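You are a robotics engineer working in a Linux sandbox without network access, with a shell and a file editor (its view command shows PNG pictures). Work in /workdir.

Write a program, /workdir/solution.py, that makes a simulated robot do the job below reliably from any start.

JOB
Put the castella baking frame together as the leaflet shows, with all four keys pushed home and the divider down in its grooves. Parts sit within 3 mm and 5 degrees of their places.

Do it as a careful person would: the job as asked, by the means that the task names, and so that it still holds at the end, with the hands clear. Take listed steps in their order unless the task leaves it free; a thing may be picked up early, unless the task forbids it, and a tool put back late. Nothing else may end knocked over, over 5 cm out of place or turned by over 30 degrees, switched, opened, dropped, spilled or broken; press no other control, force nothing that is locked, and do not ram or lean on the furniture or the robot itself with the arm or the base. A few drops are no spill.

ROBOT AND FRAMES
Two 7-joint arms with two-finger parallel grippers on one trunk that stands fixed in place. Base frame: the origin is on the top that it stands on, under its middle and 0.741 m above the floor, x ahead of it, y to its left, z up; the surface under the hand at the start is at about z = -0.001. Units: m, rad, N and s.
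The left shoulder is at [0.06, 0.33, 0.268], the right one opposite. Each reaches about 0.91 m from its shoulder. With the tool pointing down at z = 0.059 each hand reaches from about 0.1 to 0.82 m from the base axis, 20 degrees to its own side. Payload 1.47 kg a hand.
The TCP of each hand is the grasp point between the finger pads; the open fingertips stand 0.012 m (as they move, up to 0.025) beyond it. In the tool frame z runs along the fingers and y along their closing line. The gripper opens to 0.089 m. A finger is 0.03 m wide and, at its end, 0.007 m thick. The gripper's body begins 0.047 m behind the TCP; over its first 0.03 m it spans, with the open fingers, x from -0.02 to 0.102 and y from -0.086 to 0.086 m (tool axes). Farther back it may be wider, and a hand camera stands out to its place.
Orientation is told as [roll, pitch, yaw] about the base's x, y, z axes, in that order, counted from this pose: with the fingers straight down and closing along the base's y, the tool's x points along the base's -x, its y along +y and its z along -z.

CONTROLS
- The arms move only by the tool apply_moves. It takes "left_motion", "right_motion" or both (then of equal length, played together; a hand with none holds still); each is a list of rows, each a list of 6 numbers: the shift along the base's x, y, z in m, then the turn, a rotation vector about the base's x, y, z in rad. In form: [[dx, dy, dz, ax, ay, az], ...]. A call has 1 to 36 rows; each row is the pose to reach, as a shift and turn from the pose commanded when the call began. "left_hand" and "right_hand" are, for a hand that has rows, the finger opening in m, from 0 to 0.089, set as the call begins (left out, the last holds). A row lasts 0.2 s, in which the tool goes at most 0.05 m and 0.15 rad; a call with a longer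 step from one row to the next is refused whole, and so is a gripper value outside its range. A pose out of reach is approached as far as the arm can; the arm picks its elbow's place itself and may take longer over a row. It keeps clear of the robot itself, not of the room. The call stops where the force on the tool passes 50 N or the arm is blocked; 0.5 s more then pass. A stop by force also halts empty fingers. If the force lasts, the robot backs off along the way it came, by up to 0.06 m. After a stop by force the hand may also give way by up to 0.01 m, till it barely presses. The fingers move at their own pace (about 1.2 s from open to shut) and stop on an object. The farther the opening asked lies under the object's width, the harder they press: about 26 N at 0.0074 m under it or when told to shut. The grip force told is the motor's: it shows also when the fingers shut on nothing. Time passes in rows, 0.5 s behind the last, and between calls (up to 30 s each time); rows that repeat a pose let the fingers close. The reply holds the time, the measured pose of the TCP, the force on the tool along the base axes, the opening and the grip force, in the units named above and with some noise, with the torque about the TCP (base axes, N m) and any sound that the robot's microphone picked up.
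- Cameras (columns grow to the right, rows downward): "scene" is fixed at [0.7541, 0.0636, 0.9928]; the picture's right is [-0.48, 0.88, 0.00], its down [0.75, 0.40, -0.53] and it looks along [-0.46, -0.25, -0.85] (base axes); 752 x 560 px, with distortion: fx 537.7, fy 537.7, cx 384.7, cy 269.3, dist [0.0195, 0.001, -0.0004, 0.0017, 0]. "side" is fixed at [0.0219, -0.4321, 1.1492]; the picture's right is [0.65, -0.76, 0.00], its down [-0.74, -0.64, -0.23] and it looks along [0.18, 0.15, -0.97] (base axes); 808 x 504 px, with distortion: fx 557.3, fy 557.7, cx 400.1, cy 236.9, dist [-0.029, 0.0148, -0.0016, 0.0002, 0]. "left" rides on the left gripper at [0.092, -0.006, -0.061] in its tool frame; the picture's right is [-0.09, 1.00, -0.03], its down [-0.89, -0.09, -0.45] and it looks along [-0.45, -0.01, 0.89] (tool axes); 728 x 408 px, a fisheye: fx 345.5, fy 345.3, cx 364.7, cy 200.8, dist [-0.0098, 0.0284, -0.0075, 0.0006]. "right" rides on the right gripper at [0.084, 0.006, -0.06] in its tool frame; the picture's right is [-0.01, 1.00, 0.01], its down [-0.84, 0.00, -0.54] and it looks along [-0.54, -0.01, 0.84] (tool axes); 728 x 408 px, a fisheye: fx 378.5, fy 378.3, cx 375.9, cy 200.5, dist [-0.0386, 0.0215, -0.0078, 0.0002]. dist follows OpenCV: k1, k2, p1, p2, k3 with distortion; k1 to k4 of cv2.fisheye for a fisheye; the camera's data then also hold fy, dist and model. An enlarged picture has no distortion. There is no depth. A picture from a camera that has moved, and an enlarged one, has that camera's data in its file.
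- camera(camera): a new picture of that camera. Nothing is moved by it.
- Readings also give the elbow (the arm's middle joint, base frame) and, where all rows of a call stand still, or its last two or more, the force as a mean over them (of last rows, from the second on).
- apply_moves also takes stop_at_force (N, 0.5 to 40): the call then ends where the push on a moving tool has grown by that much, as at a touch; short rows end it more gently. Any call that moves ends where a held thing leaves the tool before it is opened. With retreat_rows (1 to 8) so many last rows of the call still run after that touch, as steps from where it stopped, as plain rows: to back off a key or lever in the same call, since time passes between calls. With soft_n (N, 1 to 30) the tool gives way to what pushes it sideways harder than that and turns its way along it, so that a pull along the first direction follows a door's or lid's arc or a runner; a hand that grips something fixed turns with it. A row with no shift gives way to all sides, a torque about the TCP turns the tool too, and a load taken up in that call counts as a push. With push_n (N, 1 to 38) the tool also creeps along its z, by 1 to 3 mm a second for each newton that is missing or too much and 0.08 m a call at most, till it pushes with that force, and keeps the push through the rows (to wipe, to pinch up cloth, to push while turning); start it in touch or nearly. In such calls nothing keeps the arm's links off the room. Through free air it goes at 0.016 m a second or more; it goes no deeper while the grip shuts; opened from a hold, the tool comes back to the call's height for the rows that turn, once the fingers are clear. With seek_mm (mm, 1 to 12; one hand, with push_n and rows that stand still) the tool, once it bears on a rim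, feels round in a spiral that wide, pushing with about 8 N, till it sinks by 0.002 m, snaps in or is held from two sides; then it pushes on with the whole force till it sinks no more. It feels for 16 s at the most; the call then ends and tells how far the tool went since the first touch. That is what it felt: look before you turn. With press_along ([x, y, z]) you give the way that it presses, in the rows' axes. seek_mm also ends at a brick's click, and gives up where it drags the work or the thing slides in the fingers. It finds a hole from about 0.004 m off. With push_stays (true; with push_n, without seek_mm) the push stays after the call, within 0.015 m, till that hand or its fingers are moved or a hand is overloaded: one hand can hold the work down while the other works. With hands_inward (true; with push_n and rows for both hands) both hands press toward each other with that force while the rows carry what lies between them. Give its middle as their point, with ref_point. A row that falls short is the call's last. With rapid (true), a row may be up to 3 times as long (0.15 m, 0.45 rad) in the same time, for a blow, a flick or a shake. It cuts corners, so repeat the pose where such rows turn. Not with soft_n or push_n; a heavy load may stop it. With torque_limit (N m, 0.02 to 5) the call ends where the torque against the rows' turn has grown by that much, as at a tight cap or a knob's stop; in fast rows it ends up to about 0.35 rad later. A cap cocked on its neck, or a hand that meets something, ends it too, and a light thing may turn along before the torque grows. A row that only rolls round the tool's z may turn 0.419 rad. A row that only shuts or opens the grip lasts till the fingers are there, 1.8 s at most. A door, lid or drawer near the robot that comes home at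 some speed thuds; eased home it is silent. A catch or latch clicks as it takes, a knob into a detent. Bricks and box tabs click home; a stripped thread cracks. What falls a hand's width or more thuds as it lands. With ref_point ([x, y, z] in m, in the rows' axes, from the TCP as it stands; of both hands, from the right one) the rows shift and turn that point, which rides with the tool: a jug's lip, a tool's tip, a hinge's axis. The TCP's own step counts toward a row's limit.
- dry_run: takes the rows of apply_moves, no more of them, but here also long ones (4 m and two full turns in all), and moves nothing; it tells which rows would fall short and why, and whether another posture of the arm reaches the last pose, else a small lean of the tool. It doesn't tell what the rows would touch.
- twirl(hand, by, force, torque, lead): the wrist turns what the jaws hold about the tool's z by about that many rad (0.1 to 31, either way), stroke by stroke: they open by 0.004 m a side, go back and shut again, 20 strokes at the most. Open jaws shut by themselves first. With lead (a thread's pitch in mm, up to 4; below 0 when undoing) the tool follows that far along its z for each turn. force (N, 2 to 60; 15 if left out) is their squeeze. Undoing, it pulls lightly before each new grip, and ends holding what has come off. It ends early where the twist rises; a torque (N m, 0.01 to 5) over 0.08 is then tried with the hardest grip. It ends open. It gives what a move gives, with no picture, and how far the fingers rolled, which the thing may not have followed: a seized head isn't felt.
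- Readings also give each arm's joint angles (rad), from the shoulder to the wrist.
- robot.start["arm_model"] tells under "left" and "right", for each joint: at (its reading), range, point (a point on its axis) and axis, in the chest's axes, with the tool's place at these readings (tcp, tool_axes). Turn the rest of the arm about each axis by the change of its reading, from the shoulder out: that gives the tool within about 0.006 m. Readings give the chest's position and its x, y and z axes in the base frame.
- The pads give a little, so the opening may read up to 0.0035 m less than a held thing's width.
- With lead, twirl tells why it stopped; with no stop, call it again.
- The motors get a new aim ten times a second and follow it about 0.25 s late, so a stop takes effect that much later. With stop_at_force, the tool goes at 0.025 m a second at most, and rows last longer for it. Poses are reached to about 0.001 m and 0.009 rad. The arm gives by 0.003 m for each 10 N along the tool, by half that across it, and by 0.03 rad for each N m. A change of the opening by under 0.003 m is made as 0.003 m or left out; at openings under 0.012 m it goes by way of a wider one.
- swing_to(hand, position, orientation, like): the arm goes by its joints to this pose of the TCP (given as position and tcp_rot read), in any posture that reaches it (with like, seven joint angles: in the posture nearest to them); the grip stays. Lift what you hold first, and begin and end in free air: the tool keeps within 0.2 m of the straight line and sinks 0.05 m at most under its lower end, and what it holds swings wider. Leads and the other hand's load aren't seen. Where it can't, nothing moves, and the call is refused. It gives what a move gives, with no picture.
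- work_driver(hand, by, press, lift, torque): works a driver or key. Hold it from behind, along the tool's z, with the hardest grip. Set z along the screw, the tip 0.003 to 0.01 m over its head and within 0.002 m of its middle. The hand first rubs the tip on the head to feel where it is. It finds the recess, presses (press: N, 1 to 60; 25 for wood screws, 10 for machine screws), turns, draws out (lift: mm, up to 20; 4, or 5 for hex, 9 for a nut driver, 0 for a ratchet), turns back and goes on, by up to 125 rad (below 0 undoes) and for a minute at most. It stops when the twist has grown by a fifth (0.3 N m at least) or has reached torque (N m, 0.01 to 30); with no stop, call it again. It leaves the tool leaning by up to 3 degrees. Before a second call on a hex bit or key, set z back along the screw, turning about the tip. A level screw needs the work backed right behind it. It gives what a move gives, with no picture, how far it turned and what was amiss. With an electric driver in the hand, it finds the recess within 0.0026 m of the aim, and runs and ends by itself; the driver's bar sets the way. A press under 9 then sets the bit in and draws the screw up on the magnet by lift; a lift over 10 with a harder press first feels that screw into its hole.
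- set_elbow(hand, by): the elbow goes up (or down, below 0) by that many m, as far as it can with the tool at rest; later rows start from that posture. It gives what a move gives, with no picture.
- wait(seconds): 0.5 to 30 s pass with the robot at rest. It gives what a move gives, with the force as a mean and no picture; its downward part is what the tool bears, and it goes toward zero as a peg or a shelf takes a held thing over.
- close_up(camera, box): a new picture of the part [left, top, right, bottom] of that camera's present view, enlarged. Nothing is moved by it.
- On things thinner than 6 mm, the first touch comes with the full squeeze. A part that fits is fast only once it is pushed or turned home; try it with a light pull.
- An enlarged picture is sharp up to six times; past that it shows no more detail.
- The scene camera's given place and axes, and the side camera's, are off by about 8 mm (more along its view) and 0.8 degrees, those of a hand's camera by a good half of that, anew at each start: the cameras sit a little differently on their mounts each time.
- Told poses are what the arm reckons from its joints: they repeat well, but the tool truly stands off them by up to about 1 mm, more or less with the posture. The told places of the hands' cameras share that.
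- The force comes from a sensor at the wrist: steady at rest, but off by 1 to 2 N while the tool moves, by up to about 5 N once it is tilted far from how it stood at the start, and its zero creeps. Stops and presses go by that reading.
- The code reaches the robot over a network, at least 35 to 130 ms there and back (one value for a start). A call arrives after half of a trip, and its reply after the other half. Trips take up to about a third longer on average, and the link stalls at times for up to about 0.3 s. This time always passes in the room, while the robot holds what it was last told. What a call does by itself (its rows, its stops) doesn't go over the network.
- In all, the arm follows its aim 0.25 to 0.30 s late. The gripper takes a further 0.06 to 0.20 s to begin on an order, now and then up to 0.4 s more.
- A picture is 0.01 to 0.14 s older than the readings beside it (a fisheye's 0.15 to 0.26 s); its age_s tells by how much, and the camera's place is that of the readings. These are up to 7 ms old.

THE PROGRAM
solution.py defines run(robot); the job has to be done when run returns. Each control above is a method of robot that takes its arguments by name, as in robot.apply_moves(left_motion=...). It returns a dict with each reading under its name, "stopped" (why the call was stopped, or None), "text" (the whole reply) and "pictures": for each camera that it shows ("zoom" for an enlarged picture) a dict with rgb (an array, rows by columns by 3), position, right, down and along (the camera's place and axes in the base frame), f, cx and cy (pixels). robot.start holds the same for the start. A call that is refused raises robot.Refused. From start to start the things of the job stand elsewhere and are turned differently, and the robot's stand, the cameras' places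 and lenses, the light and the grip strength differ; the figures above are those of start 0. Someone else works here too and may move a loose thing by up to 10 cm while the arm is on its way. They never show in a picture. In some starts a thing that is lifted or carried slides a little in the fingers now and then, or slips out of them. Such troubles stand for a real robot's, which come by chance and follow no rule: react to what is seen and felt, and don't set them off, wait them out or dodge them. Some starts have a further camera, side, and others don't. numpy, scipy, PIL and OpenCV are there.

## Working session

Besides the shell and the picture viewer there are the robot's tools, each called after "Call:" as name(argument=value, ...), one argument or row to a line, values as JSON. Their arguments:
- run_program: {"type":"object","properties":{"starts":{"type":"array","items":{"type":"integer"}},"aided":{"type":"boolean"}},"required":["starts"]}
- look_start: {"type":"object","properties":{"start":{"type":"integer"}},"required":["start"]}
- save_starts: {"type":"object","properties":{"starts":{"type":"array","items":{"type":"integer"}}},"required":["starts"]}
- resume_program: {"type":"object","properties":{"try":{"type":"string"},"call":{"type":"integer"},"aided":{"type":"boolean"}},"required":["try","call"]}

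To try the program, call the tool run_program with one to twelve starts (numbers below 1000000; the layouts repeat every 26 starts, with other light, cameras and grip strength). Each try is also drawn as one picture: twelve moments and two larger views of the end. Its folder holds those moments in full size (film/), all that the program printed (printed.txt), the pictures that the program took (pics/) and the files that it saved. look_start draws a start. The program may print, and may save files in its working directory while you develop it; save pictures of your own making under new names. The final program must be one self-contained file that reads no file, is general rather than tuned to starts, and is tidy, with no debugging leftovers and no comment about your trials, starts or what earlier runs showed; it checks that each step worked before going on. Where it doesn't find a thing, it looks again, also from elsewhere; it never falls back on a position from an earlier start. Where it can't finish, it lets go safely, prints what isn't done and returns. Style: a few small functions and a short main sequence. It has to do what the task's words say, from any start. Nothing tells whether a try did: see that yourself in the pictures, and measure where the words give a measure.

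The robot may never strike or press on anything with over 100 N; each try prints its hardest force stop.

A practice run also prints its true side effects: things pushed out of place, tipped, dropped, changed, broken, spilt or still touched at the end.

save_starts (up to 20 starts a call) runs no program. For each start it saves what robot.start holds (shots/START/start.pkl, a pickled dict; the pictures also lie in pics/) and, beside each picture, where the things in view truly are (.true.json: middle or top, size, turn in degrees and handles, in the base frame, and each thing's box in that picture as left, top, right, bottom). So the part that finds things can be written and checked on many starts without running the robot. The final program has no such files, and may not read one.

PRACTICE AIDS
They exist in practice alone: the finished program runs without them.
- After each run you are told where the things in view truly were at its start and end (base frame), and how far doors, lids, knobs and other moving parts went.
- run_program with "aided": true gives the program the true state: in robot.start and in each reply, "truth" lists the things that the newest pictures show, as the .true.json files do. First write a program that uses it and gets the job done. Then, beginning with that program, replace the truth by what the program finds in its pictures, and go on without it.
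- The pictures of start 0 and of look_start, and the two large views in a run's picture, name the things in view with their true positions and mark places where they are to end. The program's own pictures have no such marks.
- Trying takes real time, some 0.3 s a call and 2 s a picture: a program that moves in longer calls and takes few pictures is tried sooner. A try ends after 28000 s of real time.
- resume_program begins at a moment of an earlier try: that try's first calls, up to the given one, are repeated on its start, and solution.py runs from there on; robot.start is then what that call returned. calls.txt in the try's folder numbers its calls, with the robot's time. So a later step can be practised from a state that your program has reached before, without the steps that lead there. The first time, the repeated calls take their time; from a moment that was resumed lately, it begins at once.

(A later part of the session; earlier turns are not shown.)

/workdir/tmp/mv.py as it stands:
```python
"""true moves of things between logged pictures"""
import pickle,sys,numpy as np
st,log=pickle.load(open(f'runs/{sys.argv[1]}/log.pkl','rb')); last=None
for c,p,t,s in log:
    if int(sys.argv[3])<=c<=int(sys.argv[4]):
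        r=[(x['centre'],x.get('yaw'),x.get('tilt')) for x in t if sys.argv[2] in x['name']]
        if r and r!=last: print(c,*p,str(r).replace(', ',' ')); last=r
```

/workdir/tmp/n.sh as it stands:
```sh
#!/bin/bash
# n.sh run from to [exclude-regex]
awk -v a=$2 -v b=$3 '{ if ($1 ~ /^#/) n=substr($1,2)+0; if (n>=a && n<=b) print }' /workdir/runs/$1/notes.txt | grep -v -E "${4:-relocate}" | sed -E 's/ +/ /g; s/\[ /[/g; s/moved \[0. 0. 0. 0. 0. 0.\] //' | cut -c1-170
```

Call:
run_program(
  starts=[7,6,8,0,5,12,13,15],
  aided=true,
)

```text
start 7: the program ran to its end; ended at 584 s after 333 calls; force stops 0; side effects: none; picture: runs/024_start7/film.png
truly, at the start (base frame, m): long frame side middle [0.491, -0.199, 0.036], turned 3.0 degrees; short frame end middle [0.276, -0.152, 0.036], turned -16.0 degrees; long frame side middle [0.83, -0.316, 0.036], turned 111.0 degrees; loaf divider middle [0.238, -0.137, 0.036], turned 152.0 degrees; frame key middle [0.09, -0.207, 0.05], turned -20.0 degrees; frame key middle [0.109, -0.154, 0.05], turned -20.0 degrees; short frame end middle [0.493, -0.282, 0.036], turned -67.0 degrees; frame key middle [0.128, -0.1, 0.05], turned -20.0 degrees; frame key middle [0.147, -0.047, 0.05], turned -20.0 degrees; leaflet middle [0.383, -0.445, 0.124], turned 165.0 degrees; green prep board middle [0.486, -0.177, -0.003], turned 167.0 degrees; bag sealer power button middle [0.289, -0.832, 0.131], slid to -0.0 (shut 0.0, open 0.004)
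truly, at the end (base frame, m): long frame side middle [0.437, -0.031, 0.036], turned 167.0 degrees; short frame end middle [0.332, -0.069, 0.036], turned -13.0 degrees; long frame side middle [0.41, -0.15, 0.036], turned -13.0 degrees; loaf divider middle [0.424, -0.09, 0.036], turned 167.0 degrees; frame key middle [0.497, -0.19, 0.052], turned 167.0 degrees; frame key middle [0.314, -0.147, 0.052], turned 167.0 degrees; short frame end middle [0.514, -0.112, 0.036], turned 167.0 degrees; frame key middle [0.532, -0.034, 0.052], turned -13.0 degrees; frame key middle [0.351, 0.009, 0.052], turned -13.0 degrees; leaflet middle [0.383, -0.445, 0.124], turned 165.0 degrees; bag sealer power button middle [0.289, -0.832, 0.131], slid to -0.0 (shut 0.0, open 0.004); open biscuit bag middle [0.059, -0.735, 0.111], turned -122.0 degrees; bag sealer arm middle [0.282, -0.968, 0.25], turned to -0.0 degrees (shut 0.0, open 24.0)
truly, parts that move: bag sealer power button slides from 0 (shut) to 4 (open) mm: -0 at the start, -0 to -0 on the way, -0 at the end; bag sealer arm turns from 0 (shut) to 24 (open) degrees: -0 at the start, -0 to -0 on the way, -0 at the end
The frame is together.
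calls 333 pictures 75 real 993 cpu 68

start 6: the program ran to its end; ended at 1092 s after 581 calls; force stops 0; side effects: none; picture: runs/024_start6/film.png
truly, at the start (base frame, m): long frame side middle [0.474, 0.322, 0.04], turned -174.0 degrees; short frame end middle [0.55, 0.232, 0.04], turned 135.0 degrees; long frame side middle [0.144, 0.157, 0.04], turned -125.0 degrees; loaf divider middle [0.706, 0.264, 0.04], turned 15.0 degrees; frame key middle [0.752, 0.39, 0.055], turned -171.0 degrees; frame key middle [0.762, 0.33, 0.055], turned -171.0 degrees; short frame end middle [0.326, 0.129, 0.04], turned 125.0 degrees; frame key middle [0.772, 0.269, 0.055], turned -171.0 degrees; frame key middle [0.781, 0.209, 0.055], turned -176.0 degrees; leaflet middle [0.385, 0.448, 0.125], turned 15.0 degrees; green prep board middle [0.458, 0.177, -0.001], turned 15.0 degrees
truly, at the end (base frame, m): long frame side middle [0.399, 0.018, 0.04], turned 15.0 degrees; short frame end middle [0.479, 0.108, 0.04], turned -165.0 degrees; long frame side middle [0.365, 0.144, 0.04], turned -165.0 degrees; loaf divider middle [0.654, 0.26, 0.04], turned 15.0 degrees; frame key middle [0.752, 0.39, 0.055], turned -171.0 degrees; frame key middle [0.502, 0.025, 0.057], turned -165.0 degrees; short frame end middle [0.285, 0.054, 0.04], turned -165.0 degrees; frame key middle [0.457, 0.191, 0.057], turned 15.0 degrees; frame key middle [0.307, -0.029, 0.057], turned -165.0 degrees; leaflet middle [0.385, 0.448, 0.125], turned 15.0 degrees; key holder middle [0.766, 0.303, 0.029], turned -171.0 degrees
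Setback: there is no way to get the key to its place.
Setback: there is no way to get the key to its place.
Setback: there is no way to get the key to its place.
Setback: there is no way to get the key to its place.
Setback: there is no way to get the key to its place.
Setback: there is no way to get the key to its place.
Setback: there is no way to get the key to its place.
Setback: there is no way to get the key to its place.
Setback: there is no way to get the key to its place.
Setback: there is no way to get the key to its place.
Setback: there is no way to get the key to its place.
Setback: there is no way to get the key to its place.
Setback: there is no way to get the key to its place.
Not in place: key, divider.
calls 581 pictures 191 real 1639 cpu 203

start 8: the program ran to its end; ended at 1598 s after 758 calls; force stops 0; side effects: none; picture: runs/024_start8/film.png
truly, at the start (base frame, m): long frame side middle [0.505, -0.176, 0.041], turned 171.0 degrees; short frame end middle [0.361, -0.087, 0.041], turned -21.0 degrees; long frame side middle [0.883, -0.167, 0.041], turned -167.0 degrees; loaf divider middle [0.291, -0.074, 0.041], turned 173.0 degrees; frame key middle [0.187, -0.155, 0.056], turned -24.0 degrees; frame key middle [0.201, -0.1, 0.056], turned -13.0 degrees; short frame end middle [0.598, -0.097, 0.041], turned 85.0 degrees; frame key middle [0.194, -0.04, 0.056], turned -14.0 degrees; frame key middle [0.209, 0.022, 0.056], turned -10.0 degrees; leaflet middle [0.519, -0.361, 0.124], turned 173.0 degrees; key holder middle [0.185, -0.074, 0.029], turned -14.0 degrees; green prep board middle [0.555, -0.083, -0.002], turned 173.0 degrees; bag sealer power button middle [0.443, -0.754, 0.132], slid to -0.0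 (shut 0.0, open 0.004); open biscuit bag middle [0.191, -0.69, 0.113], turned -128.0 degrees
truly, at the end (base frame, m): long frame side middle [0.452, -0.011, 0.041], turned 158.0 degrees; short frame end middle [0.33, -0.035, 0.041], turned 158.0 degrees; long frame side middle [0.403, -0.137, 0.041], turned -22.0 degrees; loaf divider middle [0.227, -0.118, 0.012], turned 167.0 degrees; frame key middle [0.492, -0.196, 0.058], turned 158.0 degrees; frame key middle [0.363, 0.048, 0.058], turned -22.0 degrees; short frame end middle [0.525, -0.113, 0.041], turned 158.0 degrees; frame key middle [0.297, -0.118, 0.058], turned 158.0 degrees; frame key middle [0.558, -0.029, 0.058], turned -22.0 degrees; leaflet middle [0.519, -0.361, 0.124], turned 173.0 degrees; open biscuit bag middle [0.191, -0.69, 0.113], turned -128.0 degrees; bag sealer power button middle [0.443, -0.754, 0.132], slid to -0.0 (shut 0.0, open 0.004)
truly, parts that move: bag sealer power button slides from 0 (shut) to 4 (open) mm: -0 at the start, -0 to -0 on the way, -0 at the end
Setback: the left hand did not arrive.
Setback: a divider is not where it was.
Setback: a divider is not where it was.
Setback: there is no way to get the divider to its place.
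Setback: there is no way to get the divider to its place.
Setback: there is no way to get the divider to its place.
Setback: there is no way to get the divider to its place.
Setback: there is no way to get the divider to its place.
Setback: there is no way to get the divider to its place.
Setback: there is no way to get the divider to its place.
Setback: there is no way to get the divider to its place.
Setback: there is no way to get the divider to its place.
Setback: there is no way to get the divider to its place.
Not in place: divider.
calls 758 pictures 216 real 2556 cpu 417

start 0: the program ran to its end; ended at 692 s after 380 calls; force stops 0; side effects: none; picture: runs/024_start0/film.png
truly, at the start (base frame, m): long frame side middle [0.353, -0.108, 0.045], turned -5.0 degrees; short frame end middle [0.318, -0.405, 0.045], turned 75.0 degrees; long frame side middle [0.423, 0.081, 0.045], turned -61.0 degrees; loaf divider middle [0.298, -0.482, 0.045], turned 95.0 degrees; frame key middle [0.233, -0.57, 0.059], turned -91.0 degrees; frame key middle [0.291, -0.571, 0.059], turned -91.0 degrees; short frame end middle [0.361, -0.283, 0.045], turned 112.0 degrees; frame key middle [0.35, -0.572, 0.059], turned -91.0 degrees; frame key middle [0.409, -0.573, 0.059], turned -91.0 degrees; key holder middle [0.317, -0.571, 0.034], turned -91.0 degrees; green prep board middle [0.338, -0.206, 0.005], turned -96.0 degrees
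truly, at the end (base frame, m): long frame side middle [0.396, 0.096, 0.045], turned 175.0 degrees; short frame end middle [0.293, 0.043, 0.045], turned 174.0 degrees; long frame side middle [0.384, -0.029, 0.045], turned 175.0 degrees; loaf divider middle [0.39, 0.034, 0.045], turned 175.0 degrees; frame key middle [0.301, 0.124, 0.061], turned -5.0 degrees; frame key middle [0.494, 0.107, 0.061], turned -5.0 degrees; short frame end middle [0.486, 0.025, 0.045], turned 175.0 degrees; frame key middle [0.478, -0.058, 0.061], turned 175.0 degrees; frame key middle [0.286, -0.04, 0.061], turned 175.0 degrees; key holder middle [0.317, -0.571, 0.034], turned -91.0 degrees
Setback: a long side slipped out of the left hand.
The frame is together.
calls 380 pictures 88 real 1131 cpu 83

start 5: the program ran to its end; ended at 545 s after 324 calls; force stops 0; side effects: none; picture: runs/024_start5/film.png
truly, at the start (base frame, m): long frame side middle [0.417, -0.005, 0.034], turned -84.0 degrees; short frame end middle [0.297, -0.026, 0.034], turned 15.0 degrees; long frame side middle [0.841, 0.066, 0.034], turned 100.0 degrees; loaf divider middle [0.236, -0.048, 0.034], turned 177.0 degrees; frame key middle [0.192, -0.153, 0.048], turned 17.0 degrees; frame key middle [0.178, -0.098, 0.048], turned 14.0 degrees; short frame end middle [0.618, 0.01, 0.034], turned 104.0 degrees; frame key middle [0.164, -0.043, 0.048], turned 14.0 degrees; frame key middle [0.15, 0.011, 0.048], turned 14.0 degrees; green prep board middle [0.487, 0.042, -0.004], turned -166.0 degrees; leaflet middle [0.572, -0.23, 0.123], turned -167.0 degrees; key holder middle [0.172, -0.074, 0.024], turned 14.0 degrees
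truly, at the end (base frame, m): long frame side middle [0.335, -0.012, 0.034], turned -76.0 degrees; short frame end middle [0.371, 0.093, 0.034], turned -76.0 degrees; long frame side middle [0.452, 0.017, 0.034], turned 104.0 degrees; loaf divider middle [0.394, 0.002, 0.034], turned 104.0 degrees; frame key middle [0.339, -0.107, 0.05], turned 103.0 degrees; frame key middle [0.494, -0.069, 0.05], turned -77.0 degrees; short frame end middle [0.416, -0.088, 0.034], turned -76.0 degrees; frame key middle [0.449, 0.113, 0.05], turned -77.0 degrees; frame key middle [0.294, 0.074, 0.05], turned 104.0 degrees; open biscuit bag middle [0.361, -0.682, 0.167], turned -75.0 degrees; leaflet middle [0.572, -0.23, 0.123], turned -167.0 degrees; bag sealer power button middle [0.639, -0.625, 0.13], slid to -0.0 (shut 0.0, open 0.004)
truly, parts that move: bag sealer power button slides from 0 (shut) to 4 (open) mm: -0 at the start, -0 to -0 on the way, -0 at the end
The frame is together.
calls 324 pictures 75 real 957 cpu 65

start 12: the program ran to its end; ended at 1255 s after 664 calls; force stops 0; side effects: none; picture: runs/024_start12/film.png
truly, at the start (base frame, m): long frame side middle [0.517, -0.022, 0.045], turned 15.0 degrees; short frame end middle [0.313, -0.042, 0.045], turned -160.0 degrees; long frame side middle [0.788, -0.057, 0.045], turned -74.0 degrees; loaf divider middle [0.263, -0.024, 0.045], turned 21.0 degrees; frame key middle [0.223, -0.142, 0.059], turned 26.0 degrees; frame key middle [0.198, -0.091, 0.059], turned 26.0 degrees; short frame end middle [0.677, 0.026, 0.045], turned -18.0 degrees; frame key middle [0.174, -0.04, 0.059], turned 26.0 degrees; frame key middle [0.149, 0.011, 0.059], turned 26.0 degrees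; leaflet middle [0.558, -0.259, 0.133], turned -172.0 degrees; key holder middle [0.188, -0.069, 0.034], turned 26.0 degrees; green prep board middle [0.518, 0.018, 0.006], turned -172.0 degrees
truly, at the end (base frame, m): long frame side middle [0.383, -0.004, 0.045], turned -81.0 degrees; short frame end middle [0.457, -0.088, 0.045], turned 99.0 degrees; long frame side middle [0.502, 0.014, 0.045], turned 99.0 degrees; loaf divider middle [0.442, 0.005, 0.045], turned -81.0 degrees; frame key middle [0.378, -0.1, 0.06], turned 98.0 degrees; frame key middle [0.536, -0.075, 0.06], turned -81.0 degrees; short frame end middle [0.428, 0.097, 0.045], turned 99.0 degrees; frame key middle [0.507, 0.11, 0.06], turned -81.0 degrees; frame key middle [0.349, 0.085, 0.06], turned 99.0 degrees; leaflet middle [0.558, -0.259, 0.133], turned -172.0 degrees; open biscuit bag middle [0.326, -0.674, 0.121], turned -64.0 degrees
truly, parts that move: bag sealer power button slides from 0 (shut) to 4 (open) mm: -0 at the start, -0 to -0 on the way, -0 at the end
Setback: a short end slipped out of the left hand.
Setback: a short end slipped out of the right hand.
Setback: the divider has been moved.
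Setback: the fingers met something beside the divider.
Setback: the fingers met something beside the divider.
Setback: the fingers met something beside the divider.
Setback: the fingers met something beside the divider.
Setback: the fingers met something beside the divider.
The frame is together.
calls 664 pictures 184 real 1905 cpu 202

start 13: the program ran to its end; ended at 637 s after 370 calls; force stops 0; side effects: none; picture: runs/024_start13/film.png
truly, at the start (base frame, m): long frame side middle [0.53, 0.0, 0.042], turned 21.0 degrees; short frame end middle [0.464, 0.053, 0.042], turned -75.0 degrees; long frame side middle [0.81, 0.143, 0.042], turned 113.0 degrees; loaf divider middle [0.287, -0.04, 0.042], turned 177.0 degrees; frame key middle [0.186, -0.152, 0.057], turned 4.0 degrees; frame key middle [0.182, -0.088, 0.057], turned 4.0 degrees; short frame end middle [0.686, -0.032, 0.042], turned -89.0 degrees; frame key middle [0.177, -0.024, 0.057], turned 4.0 degrees; frame key middle [0.172, 0.04, 0.057], turned 4.0 degrees; leaflet middle [0.589, -0.209, 0.125], turned -166.0 degrees; key holder middle [0.179, -0.06, 0.03], turned 4.0 degrees; green prep board middle [0.521, 0.062, -0.001], turned -166.0 degrees
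truly, at the end (base frame, m): long frame side middle [0.458, -0.021, 0.042], turned 13.0 degrees; short frame end middle [0.34, 0.023, 0.042], turned -168.0 degrees; long frame side middle [0.429, 0.113, 0.042], turned -167.0 degrees; loaf divider middle [0.444, 0.045, 0.042], turned -168.0 degrees; frame key middle [0.321, 0.111, 0.059], turned 12.0 degrees; frame key middle [0.528, 0.157, 0.059], turned 13.0 degrees; short frame end middle [0.547, 0.069, 0.042], turned -168.0 degrees; frame key middle [0.359, -0.066, 0.059], turned -168.0 degrees; frame key middle [0.566, -0.019, 0.059], turned -168.0 degrees; open biscuit bag middle [0.403, -0.659, 0.114], turned -56.0 degrees; leaflet middle [0.589, -0.209, 0.125], turned -166.0 degrees; bag sealer power button middle [0.662, -0.603, 0.133], slid to -0.0 (shut 0.0, open 0.004)
truly, parts that move: bag sealer power button slides from 0 (shut) to 4 (open) mm: -0 at the start, -0 to -0 on the way, -0 at the end
Setback: a short end slipped out of the right hand.
The frame is together.
calls 370 pictures 88 real 1100 cpu 79

start 15: the program ran to its end; ended at 817 s after 456 calls; force stops 0; side effects: none; picture: runs/024_start15/film.png
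truly, at the start (base frame, m): long frame side middle [0.426, 0.031, 0.041], turned -84.0 degrees; short frame end middle [0.377, -0.011, 0.041], turned 13.0 degrees; long frame side middle [0.885, 0.082, 0.041], turned 29.0 degrees; loaf divider middle [0.295, -0.01, 0.041], turned -170.0 degrees; frame key middle [0.195, 0.058, 0.056], turned -168.0 degrees; frame key middle [0.208, -0.005, 0.056], turned -168.0 degrees; short frame end middle [0.702, 0.034, 0.041], turned 0.0 degrees; frame key middle [0.221, -0.069, 0.056], turned -168.0 degrees; frame key middle [0.233, -0.132, 0.056], turned -168.0 degrees; key holder middle [0.213, -0.033, 0.029], turned -168.0 degrees; leaflet middle [0.598, -0.224, 0.124], turned -170.0 degrees; green prep board middle [0.552, 0.052, -0.003], turned -170.0 degrees
truly, at the end (base frame, m): long frame side middle [0.426, 0.031, 0.041], turned -84.0 degrees; short frame end middle [0.483, 0.144, 0.041], turned 96.0 degrees; long frame side middle [0.563, 0.045, 0.041], turned 96.0 degrees; loaf divider middle [0.494, 0.038, 0.041], turned -84.0 degrees; frame key middle [0.574, 0.153, 0.058], turned -84.0 degrees; frame key middle [0.597, -0.059, 0.058], turned -84.0 degrees; short frame end middle [0.506, -0.068, 0.041], turned -84.0 degrees; frame key middle [0.416, -0.078, 0.058], turned 97.0 degrees; frame key middle [0.393, 0.134, 0.058], turned 97.0 degrees; open biscuit bag middle [0.463, -0.638, 0.112], turned -89.0 degrees; leaflet middle [0.598, -0.224, 0.124], turned -170.0 degrees; bag sealer power button middle [0.64, -0.623, 0.131], slid to -0.0 (shut 0.0, open 0.004)
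truly, parts that move: bag sealer power button slides from 0 (shut) to 4 (open) mm: -0 at the start, -0 to -0 on the way, -0 at the end
Setback: a short end slipped out of the left hand.
Setback: a short end slipped out of the left hand.
Setback: the left hand did not arrive.
Setback: a long side slipped out of the left hand.
The frame is together.
calls 456 pictures 120 real 1348 cpu 117
```

```bash
cd /workdir; grep -E "site|lift" runs/024_start6/notes.txt | sed -E 's/ +/ /g' | head -20; grep -E "REFUSED|ASTRAY|blocked|SOUND" runs/024_start*/notes.txt | sed -E 's/ +/ /g; s/runs.024_//; s/.notes.txt//' | cut -c1-220; python tmp/mv.py 024_start8 divider 0 800 | awk '{k=$3 $4; if(k!=l)print; l=k}' | head -30
```

```text
#61 site 1.4 24.3 [0.38 0.08 0.04] [-0.27 0.96 0. ]
#61 site 1.55 26.6 [0.32 0.06 0.04] [-0.27 0.96 0. ]
#61 site 1.65 23.8 [0.44 0.1 0.04] [-0.27 0.96 0. ]
#61 site 1.98 47.3 [0.27 0.05 0.04] [-0.27 0.96 0. ]
#61 lift long side left 1.79 0.0362 [0. 0. 0.03] [ 0. 0. -1.]
#77 lift short end right 1.79 0.0362 [0. 0. 0.03] [ 0. 0. -1.]
#119 lift short end left 1.79 0.0362 [0. 0. 0.03] [ 0. 0. -1.]
#159 lift long side right 2.74 0.0362 [0.07 0. 0.03] [ 0. 0. -1.]
#201 lift key left 3.44 0.0402 [ 0. -0.01 0.05] [ 0. 0.3 -0.96]
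#222 lift key left 3.44 0.0402 [ 0. -0.01 0.05] [ 0. 0.3 -0.96]
#244 lift key left 2.77 0.0321 [-0.01 0. 0.05] [ 0.3 0. -0.96]
#267 lift divider left 1.31 0.0281 [0. 0. 0.03] [ 0. 0. -1.]
start0:#106 REFUSED right [0.75 0.09 0.06 2.16 1.07 0.77 2.91] [ 0.79 -0.13 -0. 2.22 -0. 1.05 -2.25] [0.36 0.13 0.21] [ 0.36 -0.03 0.21]
start12:#156 SOUND heard: thud
start12:#581 REFUSED left [0.04 0.71 0.03 1.21 0.75 1.43 2.79] [ 0.74 0.07 0. 1.99 -0. 1.07 -2.25] [0.67 0.13 0.22] [0.42 0. 0.21]
start13:#164 REFUSED right [0.48 0.58 0.07 1.62 0.94 0.93 2.81] [ 0.81 0.81 0. 1.06 -0. 1.27 -0.99] [0.55 0.11 0.16] [0.52 0.16 0.16]
start15:#115 ASTRAY stopped in row 1 (left hand): the held thing left the tool; the commanded pose is now the measured one [ 0.39 0.96 0.04 0.83 -0.04 1.35 -1.15]
start15:#147 REFUSED left [ 0.36 0.67 0.05 1.14 -0.04 1.33 -1.31] [0.18 0.59 0. 1.43 0.83 1.29 2.79] [0.66 0.08 0.21] [0.63 0.06 0.21]
start15:#205 REFUSED left [ 0.55 1.03 -0.04 0.74 -0.76 1.03 1.32] [ 0.07 0.25 0. 1.69 0.86 1.2 -1.72] [0.8 0.04 0.22] [0.62 0.14 0.31]
start8:#260 REFUSED right [ 1.18 -0.24 0.1 2.46 -0.6 1.08 2.03] [ 0.23 0.6 0. 1.56 1.15 0.88 -0.11] [ 0.26 -0.02 0.19] [ 0.7 -0.05 0.19]
start8:#276 REFUSED left [0.18 0.97 0.07 0.86 0.87 1.43 1.91] [ 0.71 -0.39 -0. 2.55 -0.24 0.73 -2.42] [ 0.69 -0. 0.21] [0.38 0.09 0.21]
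start8:#277 REFUSED left [0.18 0.97 0.07 0.86 0.87 1.43 1.91] [ 0.48 0.29 0. 1.71 0.33 1.08 -0.26] [ 0.69 -0. 0.21] [0.54 0.01 0.23]
start8:#302 ASTRAY None [ 0.48 0.47 -0.01 1.51 0.01 1.16 1.89]
start8:#305 ASTRAY None [ 0.48 0.47 -0.01 1.52 0.01 1.15 1.89]
start8:#308 ASTRAY None [0.63 0.45 0.01 1.67 0. 1. 2.19]
start8:#309 ASTRAY None [ 0.63 0.47 0.01 1.71 -0.01 0.96 2.19]
3 left [([0.291 -0.074 0.041] 173.0 0)]
101 right [([0.292 -0.074 0.041] 172.0 0)]
264 right [([0.292 -0.076 0.041] 172.0 0)]
315 left [([0.234 -0.077 0.027] 166.0 58)]
343 left [([0.238 -0.079 0.014] 166.0 82)]
375 left [([0.233 -0.104 0.012] 166.0 86)]
407 left [([0.23 -0.122 0.012] 166.0 86)]
433 right [([0.225 -0.119 0.012] 166.0 85)]
533 left [([0.226 -0.126 0.012] 166.0 86)]
582 right [([0.226 -0.125 0.012] 167.0 86)]
654 left [([0.228 -0.12 0.011] 167.0 86)]
686 left [([0.23 -0.119 0.011] 167.0 86)]
711 right [([0.227 -0.118 0.012] 167.0 86)]
```

```bash
cd /workdir; bash tmp/n.sh 024_start8 0 520 'relocate|slid|look|moved|sup| key [0-9]|found|aim|pushed|seated|^Setback|STOP' | cut -c1-130
```

```text
#47 site 1.5 20.3 [0.48 -0.01 0.04] [-0.14 -0.99 0. ]
#47 site 1.81 20.5 [0.5 -0.04 0.04] [0.99 -0.14 0. ]
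#47 site 2.05 20.3 [0.42 0.01 0.04] [-0.14 -0.99 0. ]
#47 site 2.06 20.1 [0.38 -0.03 0.04] [0.99 -0.14 0. ]
#47 lift long side left 1.84 0.037 [0. 0. 0.03] [0. 0. -1.]
#56 grip long side 0.0192 0.019 [0.1 0. -0.1]
#62 set down [-0.21 -0.12 0.35 1.26 0.28 -4.42]
#64 lift short end left 1.84 0.037 [0. 0. 0.03] [0. 0. -1.]
#69 grip short end 0.0192 0.019 [-0.2 0.3 0.2]
#75 set down [-0.17 -0.2 0.32 0.67 2.15 3.22]
#77 joint right 7.27 [0.01 0. 0.03] [-0.3 0. -0.96] [0. 0. 0.03] [0. 0. -1.]
#84 grip long side 0.0192 0.019 [0.2 -0.1 -0.4]
#90 grip short end 0.0192 0.019 [0.2 0.1 0.1]
#101 home [0.76 0.76 0. ]
#101 lift short end left 1.84 0.037 [0. 0. 0.03] [0. 0. -1.]
#109 grip short end 0.0192 0.019 [0. 0.3 0.2]
#115 set down [0.03 0.09 0.12 -1.64 0.54 -2.2 ]
#117 joint right 7.52 [0.02 0. 0.03] [0. 0. -1.] [0.02 0. 0.03] [0.3 0. -0.96]
#124 grip long side 0.0192 0.019 [0.4 0.3 0. ]
#129 grip short end 0.0192 0.019 [0. -0.1 -0.1]
#140 home [-0.02 0.53 0. ]
#140 lift long side right 2.98 0.037 [0.04 0. 0.02] [-0.52 0. -0.85]
#145 grip long side 0.0192 0.019 [0.6 0. 0.3]
#151 set down [-0.37 0.3 -0.2 3.46 -0.93 0.3 ]
#153 joint right 5.54 [0.04 0. 0.03] [0. 0. -1.] [0. 0. 0.03] [0. 0. -1.]
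#157 tips [0.56 0.21] [51.48 51.45]
#162 grip long side 0.0192 0.019 [-0.3 0.8 0.5]
#168 grip long side 0.0192 0.019 [0.1 0. -0.1]
#182 home [-0.34 0.34 0. ]
#182 lift key left 1.7 0.0327 [0. 0. 0.05] [0. 0. -1.]
#204 lift key left 1.7 0.0327 [0. 0. 0.05] [0. 0. -1.]
#224 lift key left 1.7 0.0327 [0. 0. 0.05] [0. 0. -1.]
#250 hand over [0.68 -0.04 0.08] [0. 0.01 0.05] [0. -0.3 -0.96]
#250 lift key right 7.92 0.0656 [0. -0.03 0.02] [0.52 0.85 0. ]
#260 REFUSED right [1.18 -0.24 0.1 2.46 -0.6 1.08 2.03] [0.23 0.6 0. 1.56 1.15 0.88 -0.11] [0.26 -0.02 0.19] [0.7 -0.05 0.19]
#276 REFUSED left [0.18 0.97 0.07 0.86 0.87 1.43 1.91] [0.71 -0.39 -0. 2.55 -0.24 0.73 -2.42] [0.69 -0. 0.21] [0.38 0.09 0.21]
#277 REFUSED left [0.18 0.97 0.07 0.86 0.87 1.43 1.91] [0.48 0.29 0. 1.71 0.33 1.08 -0.26] [0.69 -0. 0.21] [0.54 0.01 0.23]
#292 lift key left 1.73 0.0327 [0. 0. 0.05] [0. 0. -1.]
#302 ASTRAY None [0.48 0.47 -0.01 1.51 0.01 1.16 1.89]
#305 ASTRAY None [0.48 0.47 -0.01 1.52 0.01 1.15 1.89]
#305 SETBACK insert_keys lower_into travel
#308 ASTRAY None [0.63 0.45 0.01 1.67 0. 1. 2.19]
#309 ASTRAY None [0.63 0.47 0.01 1.71 -0.01 0.96 2.19]
#335 drag divider left [-0. -0.01 0. ] [-0. -0. -1.]
#365 drag divider left [-0. -0.03 0. ] [-0. -0. -1.]
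#397 drag divider left [-0. -0.02 0. ] [-0. -0. -1.]
#407 joint right 5.97 [0.03 0. 0.03] [-0.3 0. -0.96] [0. 0. 0.03] [0. 0. -1.]
#415 grip long side 0.0192 0.019 [0.2 -0.1 0.3]
#421 grip long side 0.0192 0.019 [-0.7 0. -0.1]
#433 home [-0.73 0.5 0. ]
#433 lift key right 4.09 0.0327 [-0.02 0. 0.05] [0.7 0. -0.72]
#454 SETBACK insert_divider fetch
#477 SETBACK insert_divider fetch
#500 SETBACK insert_divider fetch
```

```bash
cd /workdir; ls; ls dev tmp runs | head -150; wc -l dev/p*.py
```

```text
dev
pics
runs
shots
solution.py
start0
tmp
dev:
build.sh
dbg.py
p1_geometry.py
p2_views.py
p3_robot.py
p4_vision.py
p5_handling.py
p6_assembly.py
res.py
x1.py
x2.py
x3.py
x4.py
x5.py
x6.py
x7.py
x_base.py

runs:
003_start1
004_start19
006_start19
007_start19
008_start19
009_start1
010_start0
010_start1
010_start6
011_start11
011_start20
011_start6
012_start6
013_start13
013_start23
013_start3
013_start6
013_start7
013_start9
014_start0
015_start0
015_start5
016_start1
016_start3
017_start14
017_start19
017_start2
017_start6
018_start10
018_start11
018_start4
018_start7
018_start8
018_start9
019_start11
020_start19
021_start10
021_start11
021_start3
021_start6
021_start7
021_start9
022_start7
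023_start7
024_start0
024_start12
024_start13
024_start15
024_start5
024_start6
024_start7
024_start8

tmp:
a.jpg
a.png
all.sh
cal0.pkl
cal1.pkl
cal11.pkl
cal13.pkl
cal20.pkl
cal23.pkl
cal3.pkl
cal6.pkl
cal7.pkl
cal9.pkl
col.py
cont.py
draw.py
drop.py
dry.py
e.py
ed.py
f1.txt
f2.txt
fake.py
fell.py
k1.py
k2.py
k3.py
keys.py
lay.png
lay.py
lay2.png
lie.py
m0.jpg
m12.jpg
m18.jpg
m24.jpg
m6.jpg
measure.py
mont.py
mv.py
n.sh
o1.txt
o2.txt
off.py
pil.py
pil2.py
rp.py
sb.sh
see.py
st
t1.py
t2.py
t3.py
t4.py
t5.py
t6.py
tb.py
tile.py
w0.png
w1.png
w11.png
w14.png
w2.png
w3.png
w6.png
w7.png
why.py
why6.py
whyd.py
  265 dev/p1_geometry.py
  140 dev/p2_views.py
  365 dev/p3_robot.py
  389 dev/p4_vision.py
  304 dev/p5_handling.py
  352 dev/p6_assembly.py
 1815 total
```

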